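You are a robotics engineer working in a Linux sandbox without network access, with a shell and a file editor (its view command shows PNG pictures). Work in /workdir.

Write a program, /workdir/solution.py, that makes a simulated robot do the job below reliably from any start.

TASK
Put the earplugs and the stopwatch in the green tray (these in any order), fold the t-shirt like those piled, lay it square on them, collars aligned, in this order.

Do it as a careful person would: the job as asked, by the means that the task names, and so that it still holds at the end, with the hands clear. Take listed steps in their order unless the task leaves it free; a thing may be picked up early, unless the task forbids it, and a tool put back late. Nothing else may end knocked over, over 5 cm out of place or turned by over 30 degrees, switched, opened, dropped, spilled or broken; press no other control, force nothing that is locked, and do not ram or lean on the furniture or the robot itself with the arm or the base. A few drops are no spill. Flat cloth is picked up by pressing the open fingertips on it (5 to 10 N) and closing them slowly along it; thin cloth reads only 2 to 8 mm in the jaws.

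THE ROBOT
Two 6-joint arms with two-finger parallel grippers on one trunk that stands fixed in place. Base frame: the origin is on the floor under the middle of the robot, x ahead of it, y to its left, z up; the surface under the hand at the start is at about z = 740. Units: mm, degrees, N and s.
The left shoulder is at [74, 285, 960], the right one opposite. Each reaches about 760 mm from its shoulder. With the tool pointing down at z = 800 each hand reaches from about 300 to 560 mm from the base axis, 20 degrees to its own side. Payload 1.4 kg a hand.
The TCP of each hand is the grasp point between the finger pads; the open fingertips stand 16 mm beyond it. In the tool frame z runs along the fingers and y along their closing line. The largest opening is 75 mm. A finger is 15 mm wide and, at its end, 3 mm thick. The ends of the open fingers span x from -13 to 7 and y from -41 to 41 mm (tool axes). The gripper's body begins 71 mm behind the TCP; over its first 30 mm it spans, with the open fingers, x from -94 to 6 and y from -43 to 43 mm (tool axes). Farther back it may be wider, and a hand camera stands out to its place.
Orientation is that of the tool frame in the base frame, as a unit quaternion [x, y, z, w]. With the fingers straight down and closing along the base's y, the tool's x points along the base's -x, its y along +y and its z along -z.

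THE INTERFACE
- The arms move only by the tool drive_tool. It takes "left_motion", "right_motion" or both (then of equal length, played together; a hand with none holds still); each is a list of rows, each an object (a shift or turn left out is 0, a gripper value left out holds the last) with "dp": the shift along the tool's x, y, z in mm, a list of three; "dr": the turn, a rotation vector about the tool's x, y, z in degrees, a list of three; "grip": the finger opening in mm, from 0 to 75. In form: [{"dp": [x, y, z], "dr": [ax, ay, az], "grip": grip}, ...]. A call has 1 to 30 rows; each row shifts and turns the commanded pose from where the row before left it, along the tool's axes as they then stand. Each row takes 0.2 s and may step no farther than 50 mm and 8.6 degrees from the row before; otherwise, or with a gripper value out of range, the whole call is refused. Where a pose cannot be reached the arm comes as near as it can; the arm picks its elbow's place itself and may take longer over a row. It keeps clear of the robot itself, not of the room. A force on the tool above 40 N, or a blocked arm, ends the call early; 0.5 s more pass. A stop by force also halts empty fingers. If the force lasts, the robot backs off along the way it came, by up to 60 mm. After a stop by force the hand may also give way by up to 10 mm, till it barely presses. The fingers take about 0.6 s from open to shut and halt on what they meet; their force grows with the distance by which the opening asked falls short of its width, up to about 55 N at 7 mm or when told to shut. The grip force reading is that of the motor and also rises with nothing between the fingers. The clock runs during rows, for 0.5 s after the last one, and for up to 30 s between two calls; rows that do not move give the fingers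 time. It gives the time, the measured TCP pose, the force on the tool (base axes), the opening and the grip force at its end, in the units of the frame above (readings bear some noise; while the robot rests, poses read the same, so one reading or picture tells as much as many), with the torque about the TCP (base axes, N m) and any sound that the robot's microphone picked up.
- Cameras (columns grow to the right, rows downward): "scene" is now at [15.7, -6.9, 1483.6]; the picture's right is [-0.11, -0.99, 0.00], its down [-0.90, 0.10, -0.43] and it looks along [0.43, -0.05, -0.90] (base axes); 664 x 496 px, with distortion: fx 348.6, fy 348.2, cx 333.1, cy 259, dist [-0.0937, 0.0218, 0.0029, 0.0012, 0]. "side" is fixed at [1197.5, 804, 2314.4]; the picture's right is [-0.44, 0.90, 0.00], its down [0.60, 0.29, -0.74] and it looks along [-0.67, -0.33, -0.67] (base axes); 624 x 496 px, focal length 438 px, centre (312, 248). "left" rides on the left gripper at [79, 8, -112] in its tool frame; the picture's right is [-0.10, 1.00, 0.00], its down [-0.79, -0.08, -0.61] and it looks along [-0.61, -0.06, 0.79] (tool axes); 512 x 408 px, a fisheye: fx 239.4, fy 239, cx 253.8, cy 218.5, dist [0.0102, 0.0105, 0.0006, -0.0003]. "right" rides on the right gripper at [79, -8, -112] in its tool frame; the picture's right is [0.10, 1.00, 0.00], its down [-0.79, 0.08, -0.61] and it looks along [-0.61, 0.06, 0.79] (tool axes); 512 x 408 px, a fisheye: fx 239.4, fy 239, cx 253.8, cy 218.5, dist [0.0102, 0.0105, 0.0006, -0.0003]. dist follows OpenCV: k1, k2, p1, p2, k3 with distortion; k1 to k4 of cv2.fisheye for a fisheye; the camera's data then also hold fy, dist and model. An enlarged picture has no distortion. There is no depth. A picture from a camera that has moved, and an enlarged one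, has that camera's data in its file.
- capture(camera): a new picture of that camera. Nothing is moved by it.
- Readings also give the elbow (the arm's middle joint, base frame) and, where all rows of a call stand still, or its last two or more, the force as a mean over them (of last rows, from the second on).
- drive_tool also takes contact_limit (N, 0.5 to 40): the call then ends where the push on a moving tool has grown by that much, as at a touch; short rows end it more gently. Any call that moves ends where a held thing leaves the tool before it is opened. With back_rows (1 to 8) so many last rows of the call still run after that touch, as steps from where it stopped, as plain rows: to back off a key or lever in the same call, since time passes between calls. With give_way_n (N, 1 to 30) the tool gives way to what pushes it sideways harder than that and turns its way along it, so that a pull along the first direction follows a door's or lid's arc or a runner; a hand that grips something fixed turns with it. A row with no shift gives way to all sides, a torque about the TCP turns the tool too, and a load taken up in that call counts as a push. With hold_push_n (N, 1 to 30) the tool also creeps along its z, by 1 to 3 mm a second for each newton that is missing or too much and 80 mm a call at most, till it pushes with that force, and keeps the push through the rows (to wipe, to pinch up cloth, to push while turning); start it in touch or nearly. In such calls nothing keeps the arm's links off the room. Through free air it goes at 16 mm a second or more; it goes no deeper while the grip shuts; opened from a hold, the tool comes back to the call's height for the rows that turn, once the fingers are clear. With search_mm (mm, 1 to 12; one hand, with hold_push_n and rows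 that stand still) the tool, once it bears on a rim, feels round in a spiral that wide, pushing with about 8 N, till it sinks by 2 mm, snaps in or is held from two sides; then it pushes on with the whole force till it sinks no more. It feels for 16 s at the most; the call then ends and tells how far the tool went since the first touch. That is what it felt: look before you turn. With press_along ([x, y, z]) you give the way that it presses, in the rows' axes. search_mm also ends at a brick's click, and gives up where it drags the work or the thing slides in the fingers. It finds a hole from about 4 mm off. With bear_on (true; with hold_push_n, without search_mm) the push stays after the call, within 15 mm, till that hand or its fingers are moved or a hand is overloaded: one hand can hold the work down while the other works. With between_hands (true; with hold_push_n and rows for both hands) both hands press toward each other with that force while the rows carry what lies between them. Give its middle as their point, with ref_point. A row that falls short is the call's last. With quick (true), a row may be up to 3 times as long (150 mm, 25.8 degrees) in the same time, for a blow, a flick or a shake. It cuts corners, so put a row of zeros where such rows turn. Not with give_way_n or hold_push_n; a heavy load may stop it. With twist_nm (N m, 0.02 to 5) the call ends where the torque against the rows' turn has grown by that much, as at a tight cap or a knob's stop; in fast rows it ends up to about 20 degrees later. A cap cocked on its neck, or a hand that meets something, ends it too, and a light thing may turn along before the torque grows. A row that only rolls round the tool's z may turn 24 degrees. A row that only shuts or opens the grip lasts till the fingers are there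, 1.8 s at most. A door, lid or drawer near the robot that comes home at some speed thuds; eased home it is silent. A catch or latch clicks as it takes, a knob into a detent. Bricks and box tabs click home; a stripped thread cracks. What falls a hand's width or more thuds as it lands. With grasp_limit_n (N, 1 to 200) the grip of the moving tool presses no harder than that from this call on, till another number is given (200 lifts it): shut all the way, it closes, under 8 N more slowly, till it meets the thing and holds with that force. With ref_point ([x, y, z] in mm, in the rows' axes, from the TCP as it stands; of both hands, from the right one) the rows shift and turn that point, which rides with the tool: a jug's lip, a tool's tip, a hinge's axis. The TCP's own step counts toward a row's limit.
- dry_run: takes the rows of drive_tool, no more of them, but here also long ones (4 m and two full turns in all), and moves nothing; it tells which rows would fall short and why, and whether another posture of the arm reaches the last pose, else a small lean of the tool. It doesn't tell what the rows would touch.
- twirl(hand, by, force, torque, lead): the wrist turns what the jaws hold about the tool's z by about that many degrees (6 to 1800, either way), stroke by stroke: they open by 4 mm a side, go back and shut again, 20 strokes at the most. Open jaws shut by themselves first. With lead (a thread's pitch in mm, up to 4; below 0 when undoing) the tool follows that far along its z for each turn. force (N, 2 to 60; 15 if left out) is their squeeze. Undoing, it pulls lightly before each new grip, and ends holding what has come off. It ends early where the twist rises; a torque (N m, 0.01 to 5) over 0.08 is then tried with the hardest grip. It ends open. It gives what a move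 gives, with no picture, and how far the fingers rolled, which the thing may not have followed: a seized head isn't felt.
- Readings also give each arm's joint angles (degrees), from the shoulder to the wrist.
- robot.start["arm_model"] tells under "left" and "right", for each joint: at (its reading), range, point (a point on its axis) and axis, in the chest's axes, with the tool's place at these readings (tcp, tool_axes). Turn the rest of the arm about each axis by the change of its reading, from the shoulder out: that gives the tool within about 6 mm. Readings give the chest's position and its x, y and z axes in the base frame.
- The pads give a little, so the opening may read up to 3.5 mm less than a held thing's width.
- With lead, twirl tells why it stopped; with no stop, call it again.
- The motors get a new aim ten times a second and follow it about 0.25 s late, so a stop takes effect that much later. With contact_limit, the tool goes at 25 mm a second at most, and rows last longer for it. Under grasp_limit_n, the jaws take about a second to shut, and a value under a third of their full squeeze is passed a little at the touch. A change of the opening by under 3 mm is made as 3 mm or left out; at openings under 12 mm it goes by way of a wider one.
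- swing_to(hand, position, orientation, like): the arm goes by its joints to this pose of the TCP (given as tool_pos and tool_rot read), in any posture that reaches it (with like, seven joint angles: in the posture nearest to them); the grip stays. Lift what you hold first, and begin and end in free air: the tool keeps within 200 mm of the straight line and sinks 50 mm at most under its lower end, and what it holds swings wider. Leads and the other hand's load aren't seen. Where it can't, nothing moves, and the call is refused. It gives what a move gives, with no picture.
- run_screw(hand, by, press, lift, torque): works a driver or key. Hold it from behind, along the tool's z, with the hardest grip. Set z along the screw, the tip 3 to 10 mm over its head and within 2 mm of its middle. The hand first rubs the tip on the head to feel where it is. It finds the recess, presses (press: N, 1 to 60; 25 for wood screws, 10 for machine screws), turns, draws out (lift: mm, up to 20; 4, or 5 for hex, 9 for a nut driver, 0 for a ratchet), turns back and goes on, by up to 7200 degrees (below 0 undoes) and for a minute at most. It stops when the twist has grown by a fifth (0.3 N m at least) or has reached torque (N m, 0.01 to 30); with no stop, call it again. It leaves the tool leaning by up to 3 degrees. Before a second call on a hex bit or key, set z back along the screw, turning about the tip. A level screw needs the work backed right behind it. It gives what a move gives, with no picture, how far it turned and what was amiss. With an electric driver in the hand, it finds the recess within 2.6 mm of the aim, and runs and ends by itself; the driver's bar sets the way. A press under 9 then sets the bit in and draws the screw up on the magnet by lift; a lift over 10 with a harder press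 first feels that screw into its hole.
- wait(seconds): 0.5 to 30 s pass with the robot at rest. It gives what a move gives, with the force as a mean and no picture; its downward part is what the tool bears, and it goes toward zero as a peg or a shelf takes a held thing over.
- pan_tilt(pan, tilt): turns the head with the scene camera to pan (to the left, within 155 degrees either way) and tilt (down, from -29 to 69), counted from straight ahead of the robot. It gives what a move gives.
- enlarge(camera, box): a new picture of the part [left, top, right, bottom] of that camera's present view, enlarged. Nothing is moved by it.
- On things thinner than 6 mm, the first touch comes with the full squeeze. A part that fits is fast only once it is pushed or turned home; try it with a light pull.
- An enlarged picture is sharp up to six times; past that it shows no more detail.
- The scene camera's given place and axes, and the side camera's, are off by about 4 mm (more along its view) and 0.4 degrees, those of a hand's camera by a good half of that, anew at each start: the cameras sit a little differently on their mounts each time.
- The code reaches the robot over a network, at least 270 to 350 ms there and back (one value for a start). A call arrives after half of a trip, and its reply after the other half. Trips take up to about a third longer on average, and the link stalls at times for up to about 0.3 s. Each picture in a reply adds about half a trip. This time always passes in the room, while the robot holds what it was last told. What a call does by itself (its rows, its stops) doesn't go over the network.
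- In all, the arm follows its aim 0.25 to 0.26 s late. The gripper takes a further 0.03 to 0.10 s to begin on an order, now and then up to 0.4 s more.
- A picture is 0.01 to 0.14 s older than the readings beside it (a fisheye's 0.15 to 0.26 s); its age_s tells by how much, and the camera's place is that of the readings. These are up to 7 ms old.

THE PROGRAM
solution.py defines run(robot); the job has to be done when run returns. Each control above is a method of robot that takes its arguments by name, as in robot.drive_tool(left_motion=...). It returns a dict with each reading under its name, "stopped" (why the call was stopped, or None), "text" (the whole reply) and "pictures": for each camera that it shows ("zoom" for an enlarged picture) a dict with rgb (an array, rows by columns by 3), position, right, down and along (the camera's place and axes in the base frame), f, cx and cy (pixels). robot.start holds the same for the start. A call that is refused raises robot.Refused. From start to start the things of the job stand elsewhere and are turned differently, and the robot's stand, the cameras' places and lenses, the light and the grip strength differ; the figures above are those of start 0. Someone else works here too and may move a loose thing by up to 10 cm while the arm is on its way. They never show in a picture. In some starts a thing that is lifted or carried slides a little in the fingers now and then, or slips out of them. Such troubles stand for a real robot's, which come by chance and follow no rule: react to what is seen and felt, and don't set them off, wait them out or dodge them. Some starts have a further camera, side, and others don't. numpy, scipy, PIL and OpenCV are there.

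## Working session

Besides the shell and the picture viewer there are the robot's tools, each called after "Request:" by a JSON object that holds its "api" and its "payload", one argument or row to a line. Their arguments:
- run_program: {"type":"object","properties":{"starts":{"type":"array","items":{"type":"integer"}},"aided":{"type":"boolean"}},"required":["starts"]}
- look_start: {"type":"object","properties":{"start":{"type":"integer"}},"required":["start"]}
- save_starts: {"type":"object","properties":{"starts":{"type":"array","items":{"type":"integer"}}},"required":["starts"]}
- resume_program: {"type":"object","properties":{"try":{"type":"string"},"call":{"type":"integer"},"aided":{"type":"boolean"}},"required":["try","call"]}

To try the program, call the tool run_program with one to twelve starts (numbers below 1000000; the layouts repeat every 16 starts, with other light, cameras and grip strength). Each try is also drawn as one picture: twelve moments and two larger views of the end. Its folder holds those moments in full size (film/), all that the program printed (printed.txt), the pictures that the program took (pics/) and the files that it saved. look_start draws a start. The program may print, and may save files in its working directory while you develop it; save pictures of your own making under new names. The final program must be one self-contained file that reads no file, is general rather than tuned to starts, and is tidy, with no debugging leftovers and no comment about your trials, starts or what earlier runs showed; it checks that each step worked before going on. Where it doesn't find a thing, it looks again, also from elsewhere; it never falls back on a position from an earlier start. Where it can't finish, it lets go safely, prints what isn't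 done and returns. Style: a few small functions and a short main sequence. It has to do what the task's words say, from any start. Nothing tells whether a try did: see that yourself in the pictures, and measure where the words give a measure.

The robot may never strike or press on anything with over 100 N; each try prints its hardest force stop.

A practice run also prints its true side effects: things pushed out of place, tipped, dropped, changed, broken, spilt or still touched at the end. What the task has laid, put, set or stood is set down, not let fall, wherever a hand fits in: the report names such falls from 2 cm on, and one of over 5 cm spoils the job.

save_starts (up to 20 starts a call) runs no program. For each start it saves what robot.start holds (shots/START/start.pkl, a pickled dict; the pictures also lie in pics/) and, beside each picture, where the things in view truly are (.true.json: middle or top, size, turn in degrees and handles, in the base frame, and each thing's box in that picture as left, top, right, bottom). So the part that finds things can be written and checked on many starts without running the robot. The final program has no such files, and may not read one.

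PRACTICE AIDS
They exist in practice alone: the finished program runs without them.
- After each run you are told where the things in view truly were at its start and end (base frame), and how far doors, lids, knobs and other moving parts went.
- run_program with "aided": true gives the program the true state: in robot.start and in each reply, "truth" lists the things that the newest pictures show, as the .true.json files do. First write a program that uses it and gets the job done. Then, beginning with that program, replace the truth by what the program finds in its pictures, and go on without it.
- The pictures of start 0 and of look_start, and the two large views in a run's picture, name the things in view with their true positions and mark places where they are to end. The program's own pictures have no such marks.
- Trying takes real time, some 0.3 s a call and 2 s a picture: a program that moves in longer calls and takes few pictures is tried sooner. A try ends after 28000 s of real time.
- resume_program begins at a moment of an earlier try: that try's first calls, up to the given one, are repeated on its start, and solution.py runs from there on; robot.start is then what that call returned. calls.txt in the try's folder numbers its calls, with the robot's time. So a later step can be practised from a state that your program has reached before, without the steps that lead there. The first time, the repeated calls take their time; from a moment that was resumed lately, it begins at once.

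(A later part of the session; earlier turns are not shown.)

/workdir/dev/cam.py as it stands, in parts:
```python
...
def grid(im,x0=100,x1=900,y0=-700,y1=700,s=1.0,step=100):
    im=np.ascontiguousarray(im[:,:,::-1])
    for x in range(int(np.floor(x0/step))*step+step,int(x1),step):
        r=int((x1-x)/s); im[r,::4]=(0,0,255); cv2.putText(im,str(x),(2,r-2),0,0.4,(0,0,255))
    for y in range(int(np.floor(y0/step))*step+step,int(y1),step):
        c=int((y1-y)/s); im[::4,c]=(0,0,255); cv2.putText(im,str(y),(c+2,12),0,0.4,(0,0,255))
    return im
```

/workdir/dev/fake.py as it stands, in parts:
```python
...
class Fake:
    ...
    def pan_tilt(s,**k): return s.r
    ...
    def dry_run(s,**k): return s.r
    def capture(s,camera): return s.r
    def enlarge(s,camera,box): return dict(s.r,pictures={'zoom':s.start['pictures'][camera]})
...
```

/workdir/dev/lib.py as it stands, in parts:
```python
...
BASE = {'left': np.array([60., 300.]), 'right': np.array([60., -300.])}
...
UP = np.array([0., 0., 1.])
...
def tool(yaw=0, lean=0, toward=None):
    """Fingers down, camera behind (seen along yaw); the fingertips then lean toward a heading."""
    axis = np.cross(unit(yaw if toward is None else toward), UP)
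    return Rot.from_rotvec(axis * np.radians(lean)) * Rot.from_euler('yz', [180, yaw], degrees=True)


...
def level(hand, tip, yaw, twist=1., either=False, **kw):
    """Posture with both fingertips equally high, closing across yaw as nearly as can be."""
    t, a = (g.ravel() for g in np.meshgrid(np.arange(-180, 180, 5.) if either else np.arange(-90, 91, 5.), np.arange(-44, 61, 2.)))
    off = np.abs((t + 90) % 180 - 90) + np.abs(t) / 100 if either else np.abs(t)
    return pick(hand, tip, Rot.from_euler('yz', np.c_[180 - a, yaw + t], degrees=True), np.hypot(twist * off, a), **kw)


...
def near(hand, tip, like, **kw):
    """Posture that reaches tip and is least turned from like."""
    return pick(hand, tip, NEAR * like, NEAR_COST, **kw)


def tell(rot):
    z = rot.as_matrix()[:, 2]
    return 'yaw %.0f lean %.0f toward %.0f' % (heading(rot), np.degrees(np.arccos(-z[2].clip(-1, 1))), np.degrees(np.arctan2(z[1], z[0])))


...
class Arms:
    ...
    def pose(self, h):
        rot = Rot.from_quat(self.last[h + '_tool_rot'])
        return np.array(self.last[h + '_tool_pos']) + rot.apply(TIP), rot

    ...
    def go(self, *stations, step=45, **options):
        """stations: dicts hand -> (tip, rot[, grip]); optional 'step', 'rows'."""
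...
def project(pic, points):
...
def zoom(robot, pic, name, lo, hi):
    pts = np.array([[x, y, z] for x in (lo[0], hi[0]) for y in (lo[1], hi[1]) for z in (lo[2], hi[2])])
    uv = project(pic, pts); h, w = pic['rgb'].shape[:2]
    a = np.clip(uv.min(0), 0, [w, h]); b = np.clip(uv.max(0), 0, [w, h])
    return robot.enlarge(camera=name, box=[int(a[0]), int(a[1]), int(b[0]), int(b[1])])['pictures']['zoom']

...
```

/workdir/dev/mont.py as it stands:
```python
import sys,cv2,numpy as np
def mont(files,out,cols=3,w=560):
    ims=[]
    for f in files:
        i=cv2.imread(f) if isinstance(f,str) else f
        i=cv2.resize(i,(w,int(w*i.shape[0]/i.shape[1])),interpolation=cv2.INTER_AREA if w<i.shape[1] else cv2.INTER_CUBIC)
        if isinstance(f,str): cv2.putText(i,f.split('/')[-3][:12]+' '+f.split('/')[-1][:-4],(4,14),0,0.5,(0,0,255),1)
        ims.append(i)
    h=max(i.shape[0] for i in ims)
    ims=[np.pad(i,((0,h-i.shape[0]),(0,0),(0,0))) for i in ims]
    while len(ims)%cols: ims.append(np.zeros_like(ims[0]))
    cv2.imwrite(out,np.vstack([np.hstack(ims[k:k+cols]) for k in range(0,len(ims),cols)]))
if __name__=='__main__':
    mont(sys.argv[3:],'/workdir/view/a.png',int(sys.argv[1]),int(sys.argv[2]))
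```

```bash
cd /workdir/runs; for d in 003*; do echo $d; grep -o 'wall [0-9]*' $d/printed.txt | awk '{s+=$2} END {print s}'; stat -c %y $d/film.png $d/calls.txt; done; head -22 003_start9/printed.txt | cut -c1-330; head -22 003_start2/printed.txt | cut -c1-330; ls 003_start9/pics/*.png; python3 ../dev/mont.py 4 450 $PWD/003_start9/pics/0{0[1-9],[1-9]*}*.png
```

```text
003_start0
275
1970-01-01 00:00:00.000000000 +0000
1970-01-01 00:00:00.000000000 +0000
003_start15
54
1970-01-01 00:00:00.000000000 +0000
1970-01-01 00:00:00.000000000 +0000
003_start2
263
1970-01-01 00:00:00.000000000 +0000
1970-01-01 00:00:00.000000000 +0000
003_start9
354
1970-01-01 00:00:00.000000000 +0000
1970-01-01 00:00:00.000000000 +0000
{'left': ('yaw 2 lean 2 toward 2', 'yaw 1 lean 18 toward -40'), 'right': ('yaw -48 lean 24 toward 132', 'yaw -48 lean 24 toward 132')}
go wall 8 t 6.7 (+6.7) rows 18  
    l aim [547 337 872] err [ 0.9 -1.   1.4] [0 0 0] F [2.8, 0.0, -0.2] gap 75.0 q [-4 58 38 76 90 -2]
    r aim [248 245 872] err [ 3.3 -1.4  7.5] [ 1 -2  0] F [-3.9, -6.2, -0.5] gap 75.0 q [ 60  58  46  61  65 109]
go wall 4 t 8.3 (+1.6) rows 4  
    l aim [547 337 757] err [ 2.2 -1.6 16.9] [ 0 -1  0] F [-0.2, 0.2, 0.3] gap 39.9 q [-4 70 38 70 90 -2]
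    r aim [248 245 757] err [ 3.4  1.5 19.1] [1 0 0] F [0.1, 0.4, 0.1] gap 39.9 q [ 60  73  41  58  66 109]
go wall 13 t 10.0 (+1.7) rows 4  
    l aim [546 338 708] err [ 4.1 -2.8 34.4] [ 0 -1  0] F [-3.3, -0.5, 8.8] gap 39.9 q [-4 71 43 63 90 -2]
    r aim [246 244 703] err [ 6.5 13.7 46.8] [5 0 0] F [0.3, -0.6, 6.8] gap 40.1 q [ 60  75  42  50  65 110]
go wall 48 t 12.0 (+2.0) rows 5  
    l aim [546 338 706] err [ 9.3 -4.2 34.8] [-1 -2  0] F [-3.9, -0.3, 8.9] gap 2.3 q [-4 72 42 62 89 -2]
    r aim [246 244 702] err [ 6.3 18.8 48.2] [6 0 0] F [0.2, -3.0, 8.3] gap 1.9 q [ 60  76  42  49  64 110]
go wall 78 t 17.4 (+5.4) rows 17  ['the right forearm leant on something, up to 6 N']
    l aim [558  38 752] err [ 2.9 20.8 13.7] [ 1  0 -1] F [-4.1, 7.0, 2.8] gap 2.3 q [22 69 43 51 85 24]
    r aim [253 107 752] err [-16.4  -8.1  -3.2] [-2  5  0] F [3.1, 1.6, 3.4] gap 1.9 q [ 51  50  93  37  64 100]
go wall 54 t 23.2 (+5.8) rows 15  ['the right forearm leant on something, up to 5 N']
    l aim [330 330 900] err [ 3.2 -4.8 -6.5] [-1  0  2] F [2.3, -1.2, -0.2] gap 45.4 q [ -5  11 108  60  89  -4]
    r aim [ 330 -330  900] err [-4.7  4.  -7.2] [ 1  2 -3] F [1.3, -0.4, -1.2] gap 45.6 q [ -6  12 108  62  89  -3]
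{'right': ('yaw 2 lean 10 toward 2', 'yaw 6 lean 39 toward 28'), 'left': ('yaw 2 lean 2 toward -178', 'yaw 2 lean 8 toward -179')}
go wall 5 t 27.4 (+4.2) rows 10  ['the left forearm leant on something, up to 7 N']
    l aim [261 -98 872] err [5.3 8.8 1.1] [ 0 -1 -1] F [-2.6, 5.3, -1.4] gap 45.4 q [57 47 60 74 89 58]
{'left': ('yaw 2 lean 4 toward 2', 'yaw -3 lean 37 toward -40'), 'right': ('yaw 92 lean 0 toward 92', 'yaw 92 lean 0 toward 92')}
go wall 9 t 5.8 (+5.8) rows 16  ['right hand out of reach, approached as far as the arm can: row 16 (row 16: the arm would meet the other arm; short by 11.0 mm and 1.0 degrees)']
    l aim [547 187 872] err [0.5 0.8 6.1] [ 1 -1  1] F [-6.2, 1.7, -1.5] gap 75.1 q [11 55 44 70 87 14]
    r aim [213  94 872] err [ 0.9 -4.5  1.6] [ 2  0 -3] F [-1.4, -5.1, -1.2] gap 75.1 q [ 70  42  67  68  90 -19]
go wall 5 t 7.5 (+1.7) rows 4  
    l aim [547 187 757] err [ 0.7  0.2 14.5] [-1  0  0] F [0.3, -0.3, 1.5] gap 40.1 q [12 71 37 68 90 14]
    r aim [213  94 757] err [-0.5 -7.6 12.8] [ 1  0 -2] F [0.4, -0.6, 1.9] gap 40.1 q [ 70  50  78  51  90 -20]
go wall 24 t 9.1 (+1.6) rows 4  
    l aim [547 187 707] err [ 3.8 -0.3 35.4] [-1 -1  0] F [0.0, 0.0, 8.8] gap 40.1 q [12 73 39 63 90 14]
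    r aim [214  99 711] err [-0.5 -9.3 32.3] [ 1  0 -2] F [-1.0, -4.6, 11.1] gap 40.1 q [ 70  53  79  48  90 -20]
go wall 61 t 11.9 (+2.8) rows 5  
    l aim [547 187 705] err [ 7.   0.2 36.4] [ 0 -2  0] F [0.2, -0.2, 9.4] gap 2.4 q [12 73 40 62 91 14]
    r aim [214  99 709] err [ 3.7 -7.8 33.5] [ 1 -1 -2] F [-1.0, -4.5, 11.2] gap 3.1 q [ 70  54  78  47  91 -20]
go wall 81 t 17.1 (+5.2) rows 17  
    l aim [ 558 -112  752] err [-9.   9.4 -0.7] [ 2  2 -1] F [-5.6, 5.1, 1.5] gap 2.4 q [36 72 45 28 88 39]
    r aim [218 -44 752] err [ -4.9 -11.8   2.1] [-1  0 -2] F [0.6, 3.2, -0.1] gap 3.1 q [ 62  30 119  32  91 -28]
go wall 59 t 23.5 (+6.4) rows 17  
    l aim [330 330 900] err [10.6 -3.  -2.6] [-1 -1  2] F [3.1, 0.3, 0.7] gap 45.6 q [ -5  12 106  61  89  -4]
    r aim [ 330 -330  900] err [-12.7 -16.    2. ] [-1 -1  0] F [-2.5, -0.1, -0.5] gap 44.5 q [ -8   7 111  61  91  -8]
{'right': ('yaw 2 lean 6 toward 2', 'yaw 3 lean 19 toward 19'), 'left': ('yaw -88 lean 22 toward -88', 'yaw -88 lean 22 toward -88')}
go wall 8 t 28.5 (+5.0) rows 14  ['left hand out of reach, approached as far as the arm can: row 14 (row 14: the arm would meet the other arm; short by 27.0 mm and 4.0 degrees)', 'right hand out of reach, approached as far as the arm can: row 14 (row 14: the arm would meet the other arm; short by 6.0 mm and 0.0 degrees)']
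    l aim [ 226 -250  872] err [10.6 26.6  7.7] [0 0 5] F [-2.7, 6.6, -1.0] gap 45.6 q [ 70  48  58  46  84 -11]
003_start9/pics/000_left.png
003_start9/pics/000_right.png
003_start9/pics/000_scene.png
003_start9/pics/000_side.png
003_start9/pics/008_left.png
003_start9/pics/009_right.png
003_start9/pics/012_zoom.png
003_start9/pics/013_left.png
003_start9/pics/014_right.png
003_start9/pics/017_zoom.png
003_start9/pics/018_scene.png
003_start9/pics/024_right.png
003_start9/pics/025_left.png
003_start9/pics/028_zoom.png
003_start9/pics/029_right.png
003_start9/pics/031_left.png
003_start9/pics/033_zoom.png
003_start9/pics/034_scene.png
```

View /workdir/view/a.png

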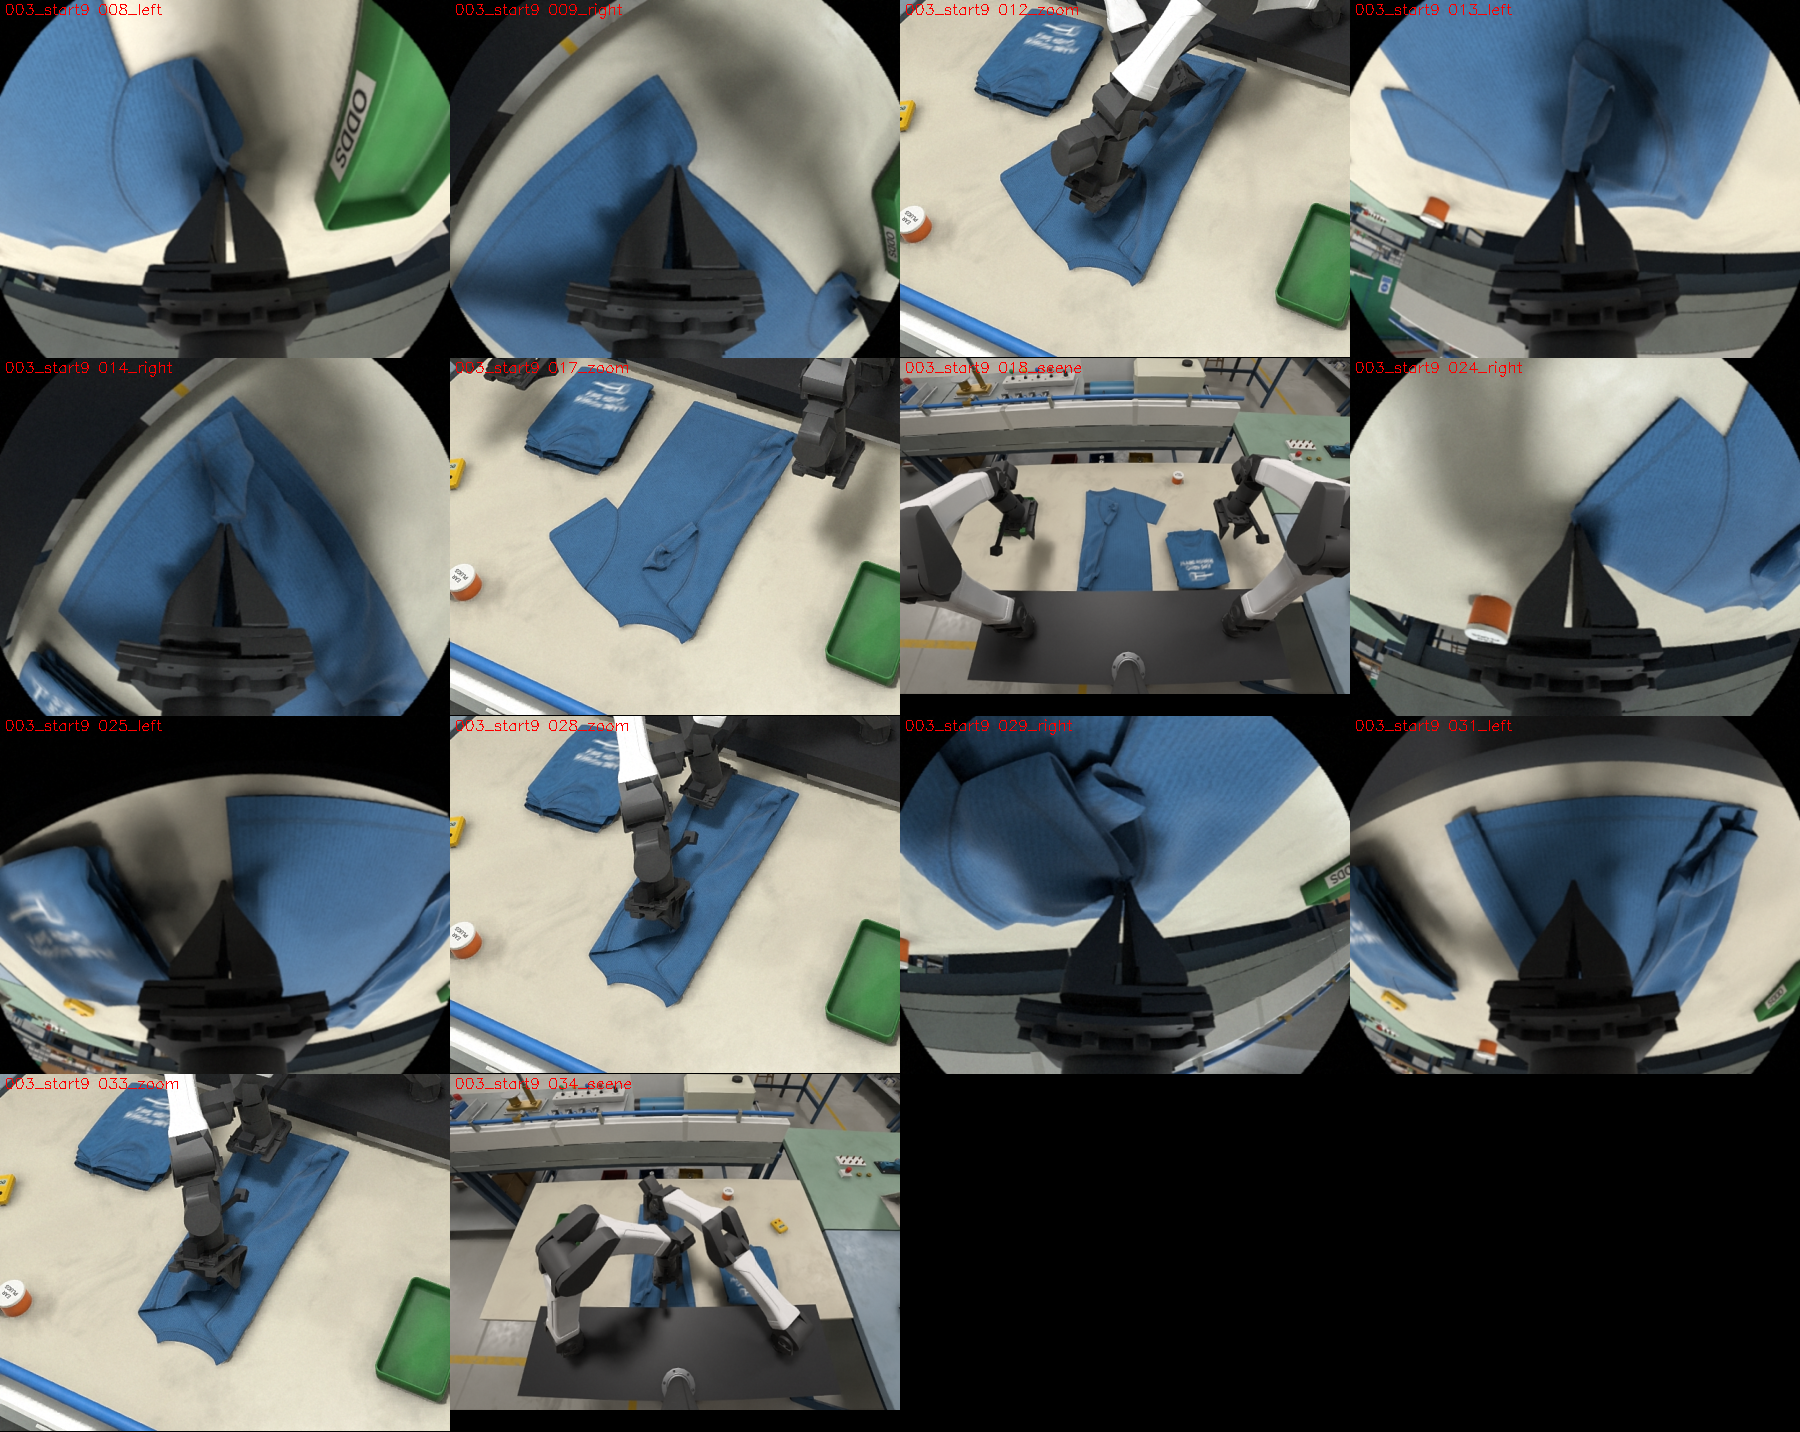

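```bash
cd /workdir/runs; ls 003_start0/pics/*.png 003_start2/pics/*.png | xargs -n1 basename | tr '\n' ' '; python3 ../dev/mont.py 4 450 $(ls $PWD/003_start0/pics/*.png | sed -n 5,10p) $(ls $PWD/003_start2/pics/*.png | sed -n 5,10p); head -16 003_start0/printed.txt | cut -c1-250
```

```text
000_left.png 000_right.png 000_scene.png 000_side.png 007_left.png 008_right.png 011_zoom.png 012_left.png 013_right.png 015_zoom.png 016_scene.png 022_right.png 023_left.png 025_zoom.png 026_right.png 027_left.png 030_zoom.png 031_scene.png 000_left.png 000_right.png 000_scene.png 000_side.png 008_left.png 009_right.png 012_zoom.png 013_left.png 014_right.png 017_zoom.png 018_scene.png 024_right.png 025_left.png 028_zoom.png 029_right.png 030_left.png 032_zoom.png 033_scene.png {'left': ('yaw 2 lean 6 toward 2', 'yaw -2 lean 35 toward -30'), 'right': ('yaw 2 lean 8 toward -178', 'yaw 2 lean 8 toward -178')}
go wall 6 t 4.2 (+4.2) rows 8  
    l aim [548 172 872] err [ 4.4 -2.8  3.8] [-1 -1  1] F [-5.1, 2.4, -1.5] gap 75.0 q [14 56 42 69 93 17]
    r aim [249  80 872] err [ 5.   0.9 -0.9] [ 1 -2  1] F [-3.1, -4.2, -2.1] gap 75.0 q [56 47 62 75 84 53]
go wall 4 t 5.8 (+1.6) rows 4  
    l aim [548 172 757] err [-4.8 -0.4  6.8] [1 1 0] F [1.8, -0.8, -0.3] gap 40.0 q [14 70 40 65 92 17]
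    r aim [249  80 757] err [-0.9 -1.  11.2] [0 0 1] F [0.1, 0.1, 0.5] gap 40.0 q [57 54 73 58 84 54]
go wall 19 t 7.4 (+1.6) rows 4  
    l aim [551 172 707] err [ 5.3 -4.8 35.2] [ 0 -1  0] F [-6.9, 1.8, 8.9] gap 39.8 q [14 72 41 60 92 16]
    r aim [249  81 711] err [ 0.7  4.7 34.7] [2 0 0] F [-2.4, -4.3, 11.7] gap 39.8 q [56 57 73 54 82 54]
go wall 54 t 9.6 (+2.2) rows 5  
    l aim [551 172 705] err [ 6.6 -6.3 36.3] [-1 -2  0] F [-7.1, 0.6, 9.9] gap 3.0 q [14 72 40 60 91 16]
    r aim [249  81 709] err [-0.7  8.4 36. ] [2 1 0] F [-2.7, -3.7, 12.1] gap 3.2 q [56 57 73 54 81 54]
go wall 74 t 14.4 (+4.8) rows 15  
    l aim [557 -97 752] err [-2.1  4.5 14.4] [ 0  1 -1] F [-5.4, 4.8, 2.1] gap 3.0 q [37 70 46 30 93 38]
    r aim [253 -28 752] err [-4.5  2.4 -1.6] [-1  1  0] F [2.1, 3.9, 0.4] gap 3.2 q [ 47  41 102  44  84  45]
```

View /workdir/view/a.png

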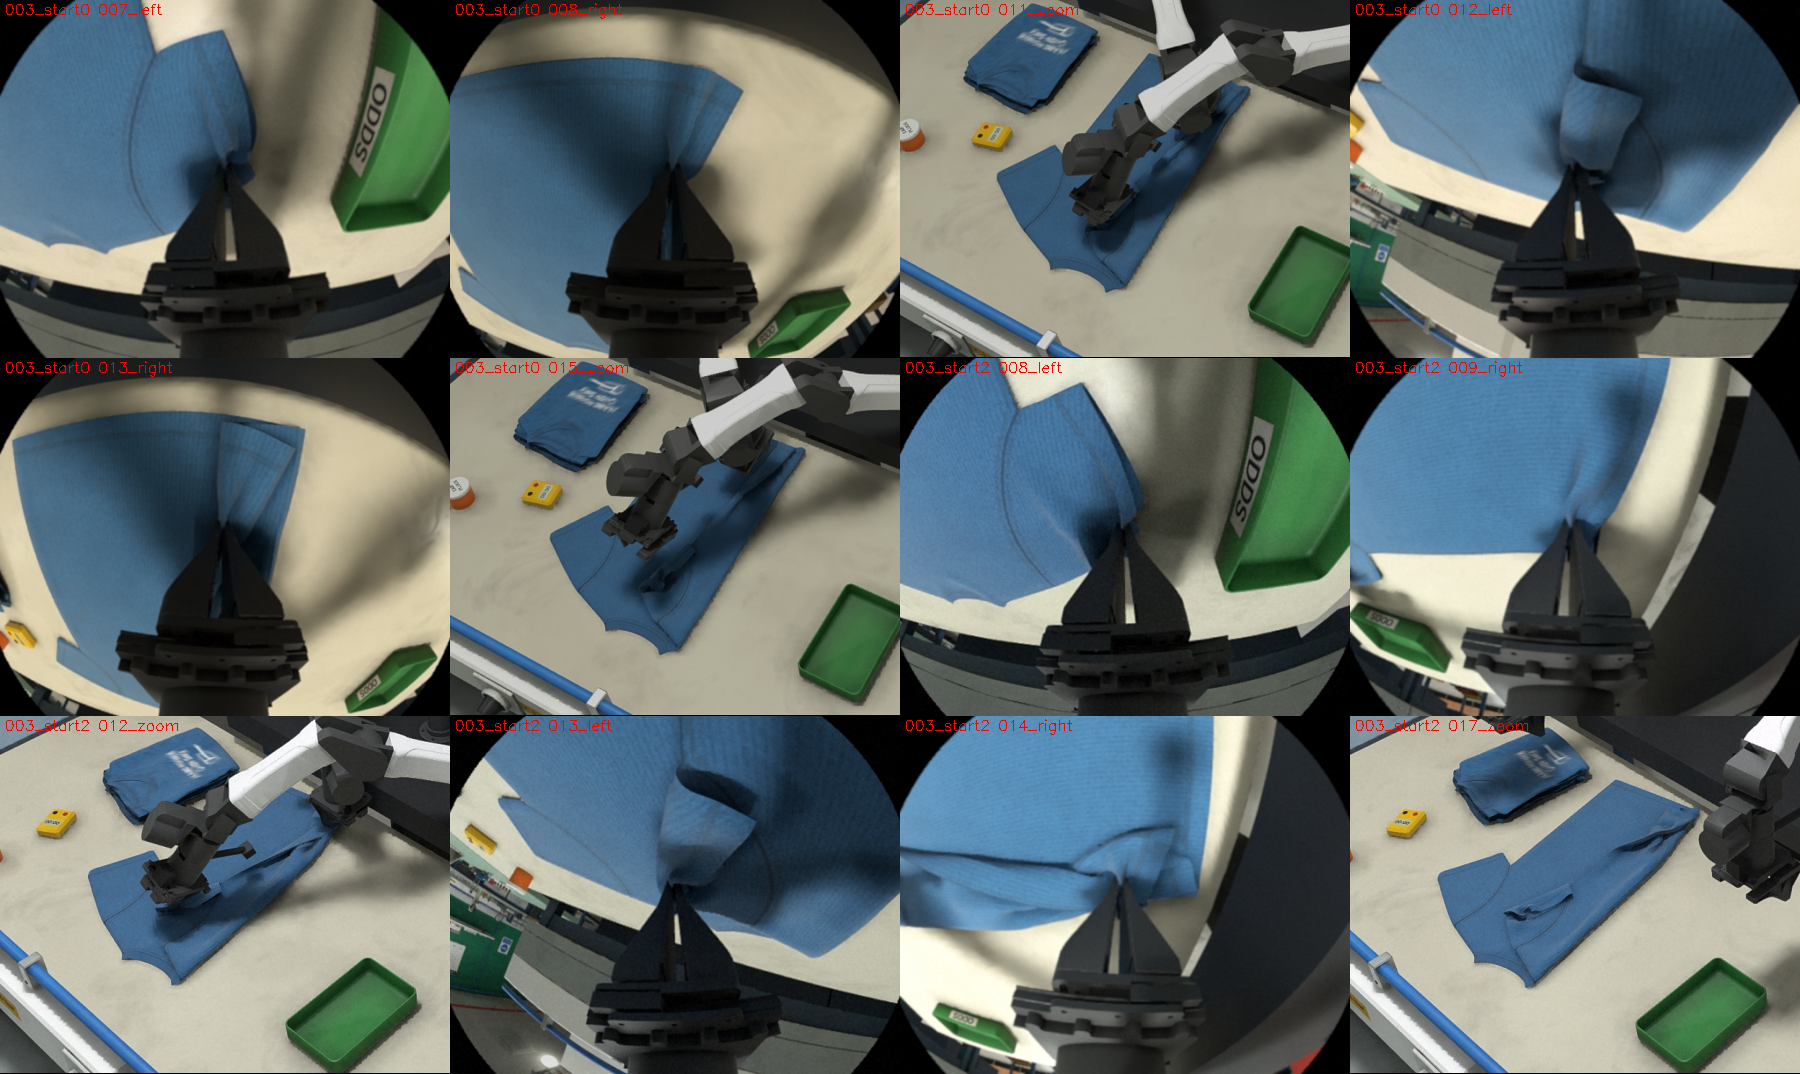

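```bash
cd /workdir/dev; cat >> lib.py <<'E'


def plan_view(pic, z, centre, half, res=1.):
    """The picture laid on the level z: colours and base-frame xy of a square grid."""
    g = np.arange(-half, half, res)
    xy = np.stack(np.meshgrid(centre[0] - g, centre[1] - g, indexing='ij'), -1)
    uv = project(pic, np.dstack([xy, np.full(xy.shape[:2], z)])).astype(np.float32)
    return cv2.remap(cv2.GaussianBlur(pic['rgb'], (0, 0), .7), uv[..., 0], uv[..., 1], cv2.INTER_LINEAR).astype(np.float32), xy


def blue(rgb):
    r, g, b = np.moveaxis(rgb, -1, 0)
    return cv2.morphologyEx((((b - r) / (b + r + 12) > .2) & (b > g)).astype(np.uint8), cv2.MORPH_OPEN, np.ones((3, 3))) > 0


def extreme(points, direction, depth=2.5):
    d = points @ direction[:2]
    return points[d > d.max() - depth].mean(0)
E
cat > e2.py <<'E'

def shirt_frame(truth):
    things = truth['things'] if isinstance(truth, dict) else truth
    c = np.array([t for t in things if 'own_corners' in t][0]['own_corners'])
    o = (c[0] + c[1]) / 2
    v = (c[1] - c[0]) * [1, 1, 0]; v /= np.linalg.norm(v)
    u = np.cross(v, UP)
    return lambda a, b, z=0: o + u * a + v * b + UP * z


def depth_for(h, p):
    return 6 + .048 * np.linalg.norm(p[:2] - BASE[h])


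def fold_corner(robot, a, h, corner, out, shift, n, opening, inner, mirror, elev, turn, look):
    yaw = np.degrees(np.arctan2(n[1], n[0])) + 90
    spot = corner + shift - n * (inner - opening / 2)
    rot = level(h, spot, yaw, either=True, twist=2)
    print('grasp', tell(rot))
    a.go({h: (spot + UP * 110, near(h, spot + UP * 110, rot), 60)}, {h: (spot + UP * 25, rot), 'step': 30})
    pic = robot.capture(camera=h)['pictures'][h]
    rgb, xy = plan_view(pic, 742, corner, 60)
    m = blue(rgb)
    seen = np.r_[extreme(xy[m], out), 742] if m.any() else corner
    print('corner off by', (seen - corner).round(1))
    spot = spot + (seen - corner).clip(-30, 30)
    fix = (a.aim[h][0] - a.pose(h)[0]) * [1, 1, 0] * .7
    a.go({h: (spot + fix + UP * 12, rot, opening), 'rows': 2}, {h: (spot + fix - UP * depth_for(h, spot), rot), 'step': 15})
    robot.capture(camera=h)
    a.go(*[{h: (a.aim[h][0] - UP * .3 * (i + 1), None, g)} for i, g in enumerate(np.linspace(opening, 0, 4)[1:])])
    robot.capture(camera=h)
    o, across = mirror
    d = (corner + shift - o) @ across - 8
    foot = corner + shift - across * (d + 8)
    axis = np.cross(across, UP)
    end = foot + d * (-across * np.cos(np.radians(elev)) + UP * np.sin(np.radians(elev))) + across * 4
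    rend = near(h, end, Rot.from_rotvec(axis * turn, degrees=True) * rot)
    print('end', tell(rend), 'turned', np.degrees((rend * rot.inv()).as_rotvec() @ axis).round())
    path = []
    for ang in np.linspace(25, 180 - elev, 6):
        p = foot + d * (across * np.cos(np.radians(ang)) + UP * np.sin(np.radians(ang)) * (.9 + .1 * ang / 155)) + across * 4
        path.append({h: (p, rot * Rot.from_rotvec((rot.inv() * rend).as_rotvec() * ang / (180 - elev))), 'step': 35})
    a.go(*path)
    robot.capture(camera=h)
    a.go({h: (a.aim[h][0] + UP, None, 40), 'rows': 3}, {h: (a.aim[h][0] + UP * 70, near(h, a.aim[h][0] + UP * 70, a.aim[h][1]))})
    look()


def run(robot):
    a = Arms(robot)
    S = shirt_frame(robot.start['truth'])
    key = robot.start['head pan, tilt'][0]
    A, B = (30, 22), (25, 33)
    # hem: pinch, elev, turn ; sleeve: where, pinch, elev, turn
    table = {-6.4: [(A, 25, 60, 0, A, 22, 30), (B, 25, 60, 0, B, 22, 30)],
             -4.6: [(A, 25, 0, 50, (30, 18), 22, 30), (B, 10, 0, 50, (25, 31), 22, 30)],
             11.7: [(B, 35, 45, 0, B, 10, 0), (A, 10, 45, 0, A, 10, 0)],
             -2.3: [(A, 35, 45, 50, (30, 18), 10, 60), (A, 20, 80, 30, (30, 18), 30, 60)]}[key]
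    robot.pan_tilt(pan=0, tilt=62)
    side = robot.start['pictures']['side']
    def look():
        zoom(robot, side, 'side', S(-10, -290, 0) , S(520, 290, 100))
    D = lambda u, v: (S(u, v) - S(0, 0)) / np.hypot(u, v)
    HOME = {'left': (np.array([300., 400, 930]), tool(10)), 'right': (np.array([300., -400, 930]), tool(-10))}
    a.go({'right': HOME['right']})
    for (s, h), (hp, he, ht, along, sp, se, st) in zip(((1, 'left'), (-1, 'right')), table):
        mirror = (S(0, s * 103), D(0, s))
        fold_corner(robot, a, h, S(0, s * 182), D(-1, s), 0 * UP, D(-1, s), *hp, mirror, he, ht, look)
        n = D(-.47, .88 * s) if along else D(.26, .96 * s)
        fold_corner(robot, a, h, S(386, s * 275), D(.26, .96 * s), D(-.88, -.47 * s) * along, n, *sp, mirror, se, st, look)
        a.go({h: HOME[h]})
    zoom(robot, robot.capture(camera='scene')['pictures']['scene'], 'scene', S(-10, -290, 0), S(520, 290, 10))
    look()
E
sed -i "s/def capture(s,camera): return s.r/def capture(s,camera): return dict(s.r,pictures=s.start['pictures'])/" fake.py
cat lib.py e2.py > ../solution.py; python3 fake.py 0 2 9 15 | grep -v '^    [lr]\|^go\|^corner'
```

```text
== 0
grasp yaw 47 lean 40 toward -133
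end yaw 55 lean 30 toward 161 turned 42.0
grasp yaw -13 lean 6 toward -13
end yaw -21 lean 53 toward -3 turned 7.0
grasp yaw -43 lean 28 toward 137
end yaw -70 lean 43 toward -141 turned 54.0
grasp yaw 17 lean 8 toward 17
end yaw 19 lean 41 toward -21 turned 21.0
T 55.75000000000001
== 2
grasp yaw 47 lean 40 toward -133
end yaw 47 lean 40 toward -133 turned -0.0
grasp yaw 30 lean 0 toward 30
end yaw 21 lean 35 toward 2 turned 2.0
grasp yaw -43 lean 28 toward 137
end yaw -43 lean 33 toward 144 turned -0.0
grasp yaw -26 lean 0 toward -26
end yaw -31 lean 22 toward -35 turned 12.0
T 52.55000000000001
== 9
grasp yaw 47 lean 34 toward -133
end yaw 55 lean 35 toward 149 turned 45.0
grasp yaw -13 lean 4 toward -13
end yaw -13 lean 23 toward -17 turned -7.0
grasp yaw -43 lean 34 toward 137
end yaw -50 lean 35 toward -146 turned 45.0
grasp yaw 17 lean 12 toward 17
end yaw 21 lean 45 toward 37 turned -23.0
T 55.350000000000016
== 15
grasp yaw 47 lean 40 toward -133
end yaw 57 lean 30 toward 156 turned 45.0
grasp yaw 30 lean 0 toward 30
end yaw 21 lean 48 toward 44 turned 37.0
grasp yaw -43 lean 34 toward 137
end yaw -42 lean 35 toward -155 turned 37.0
grasp yaw -26 lean 6 toward -26
end yaw -12 lean 69 toward -17 turned 32.0
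T 52.75000000000002
```

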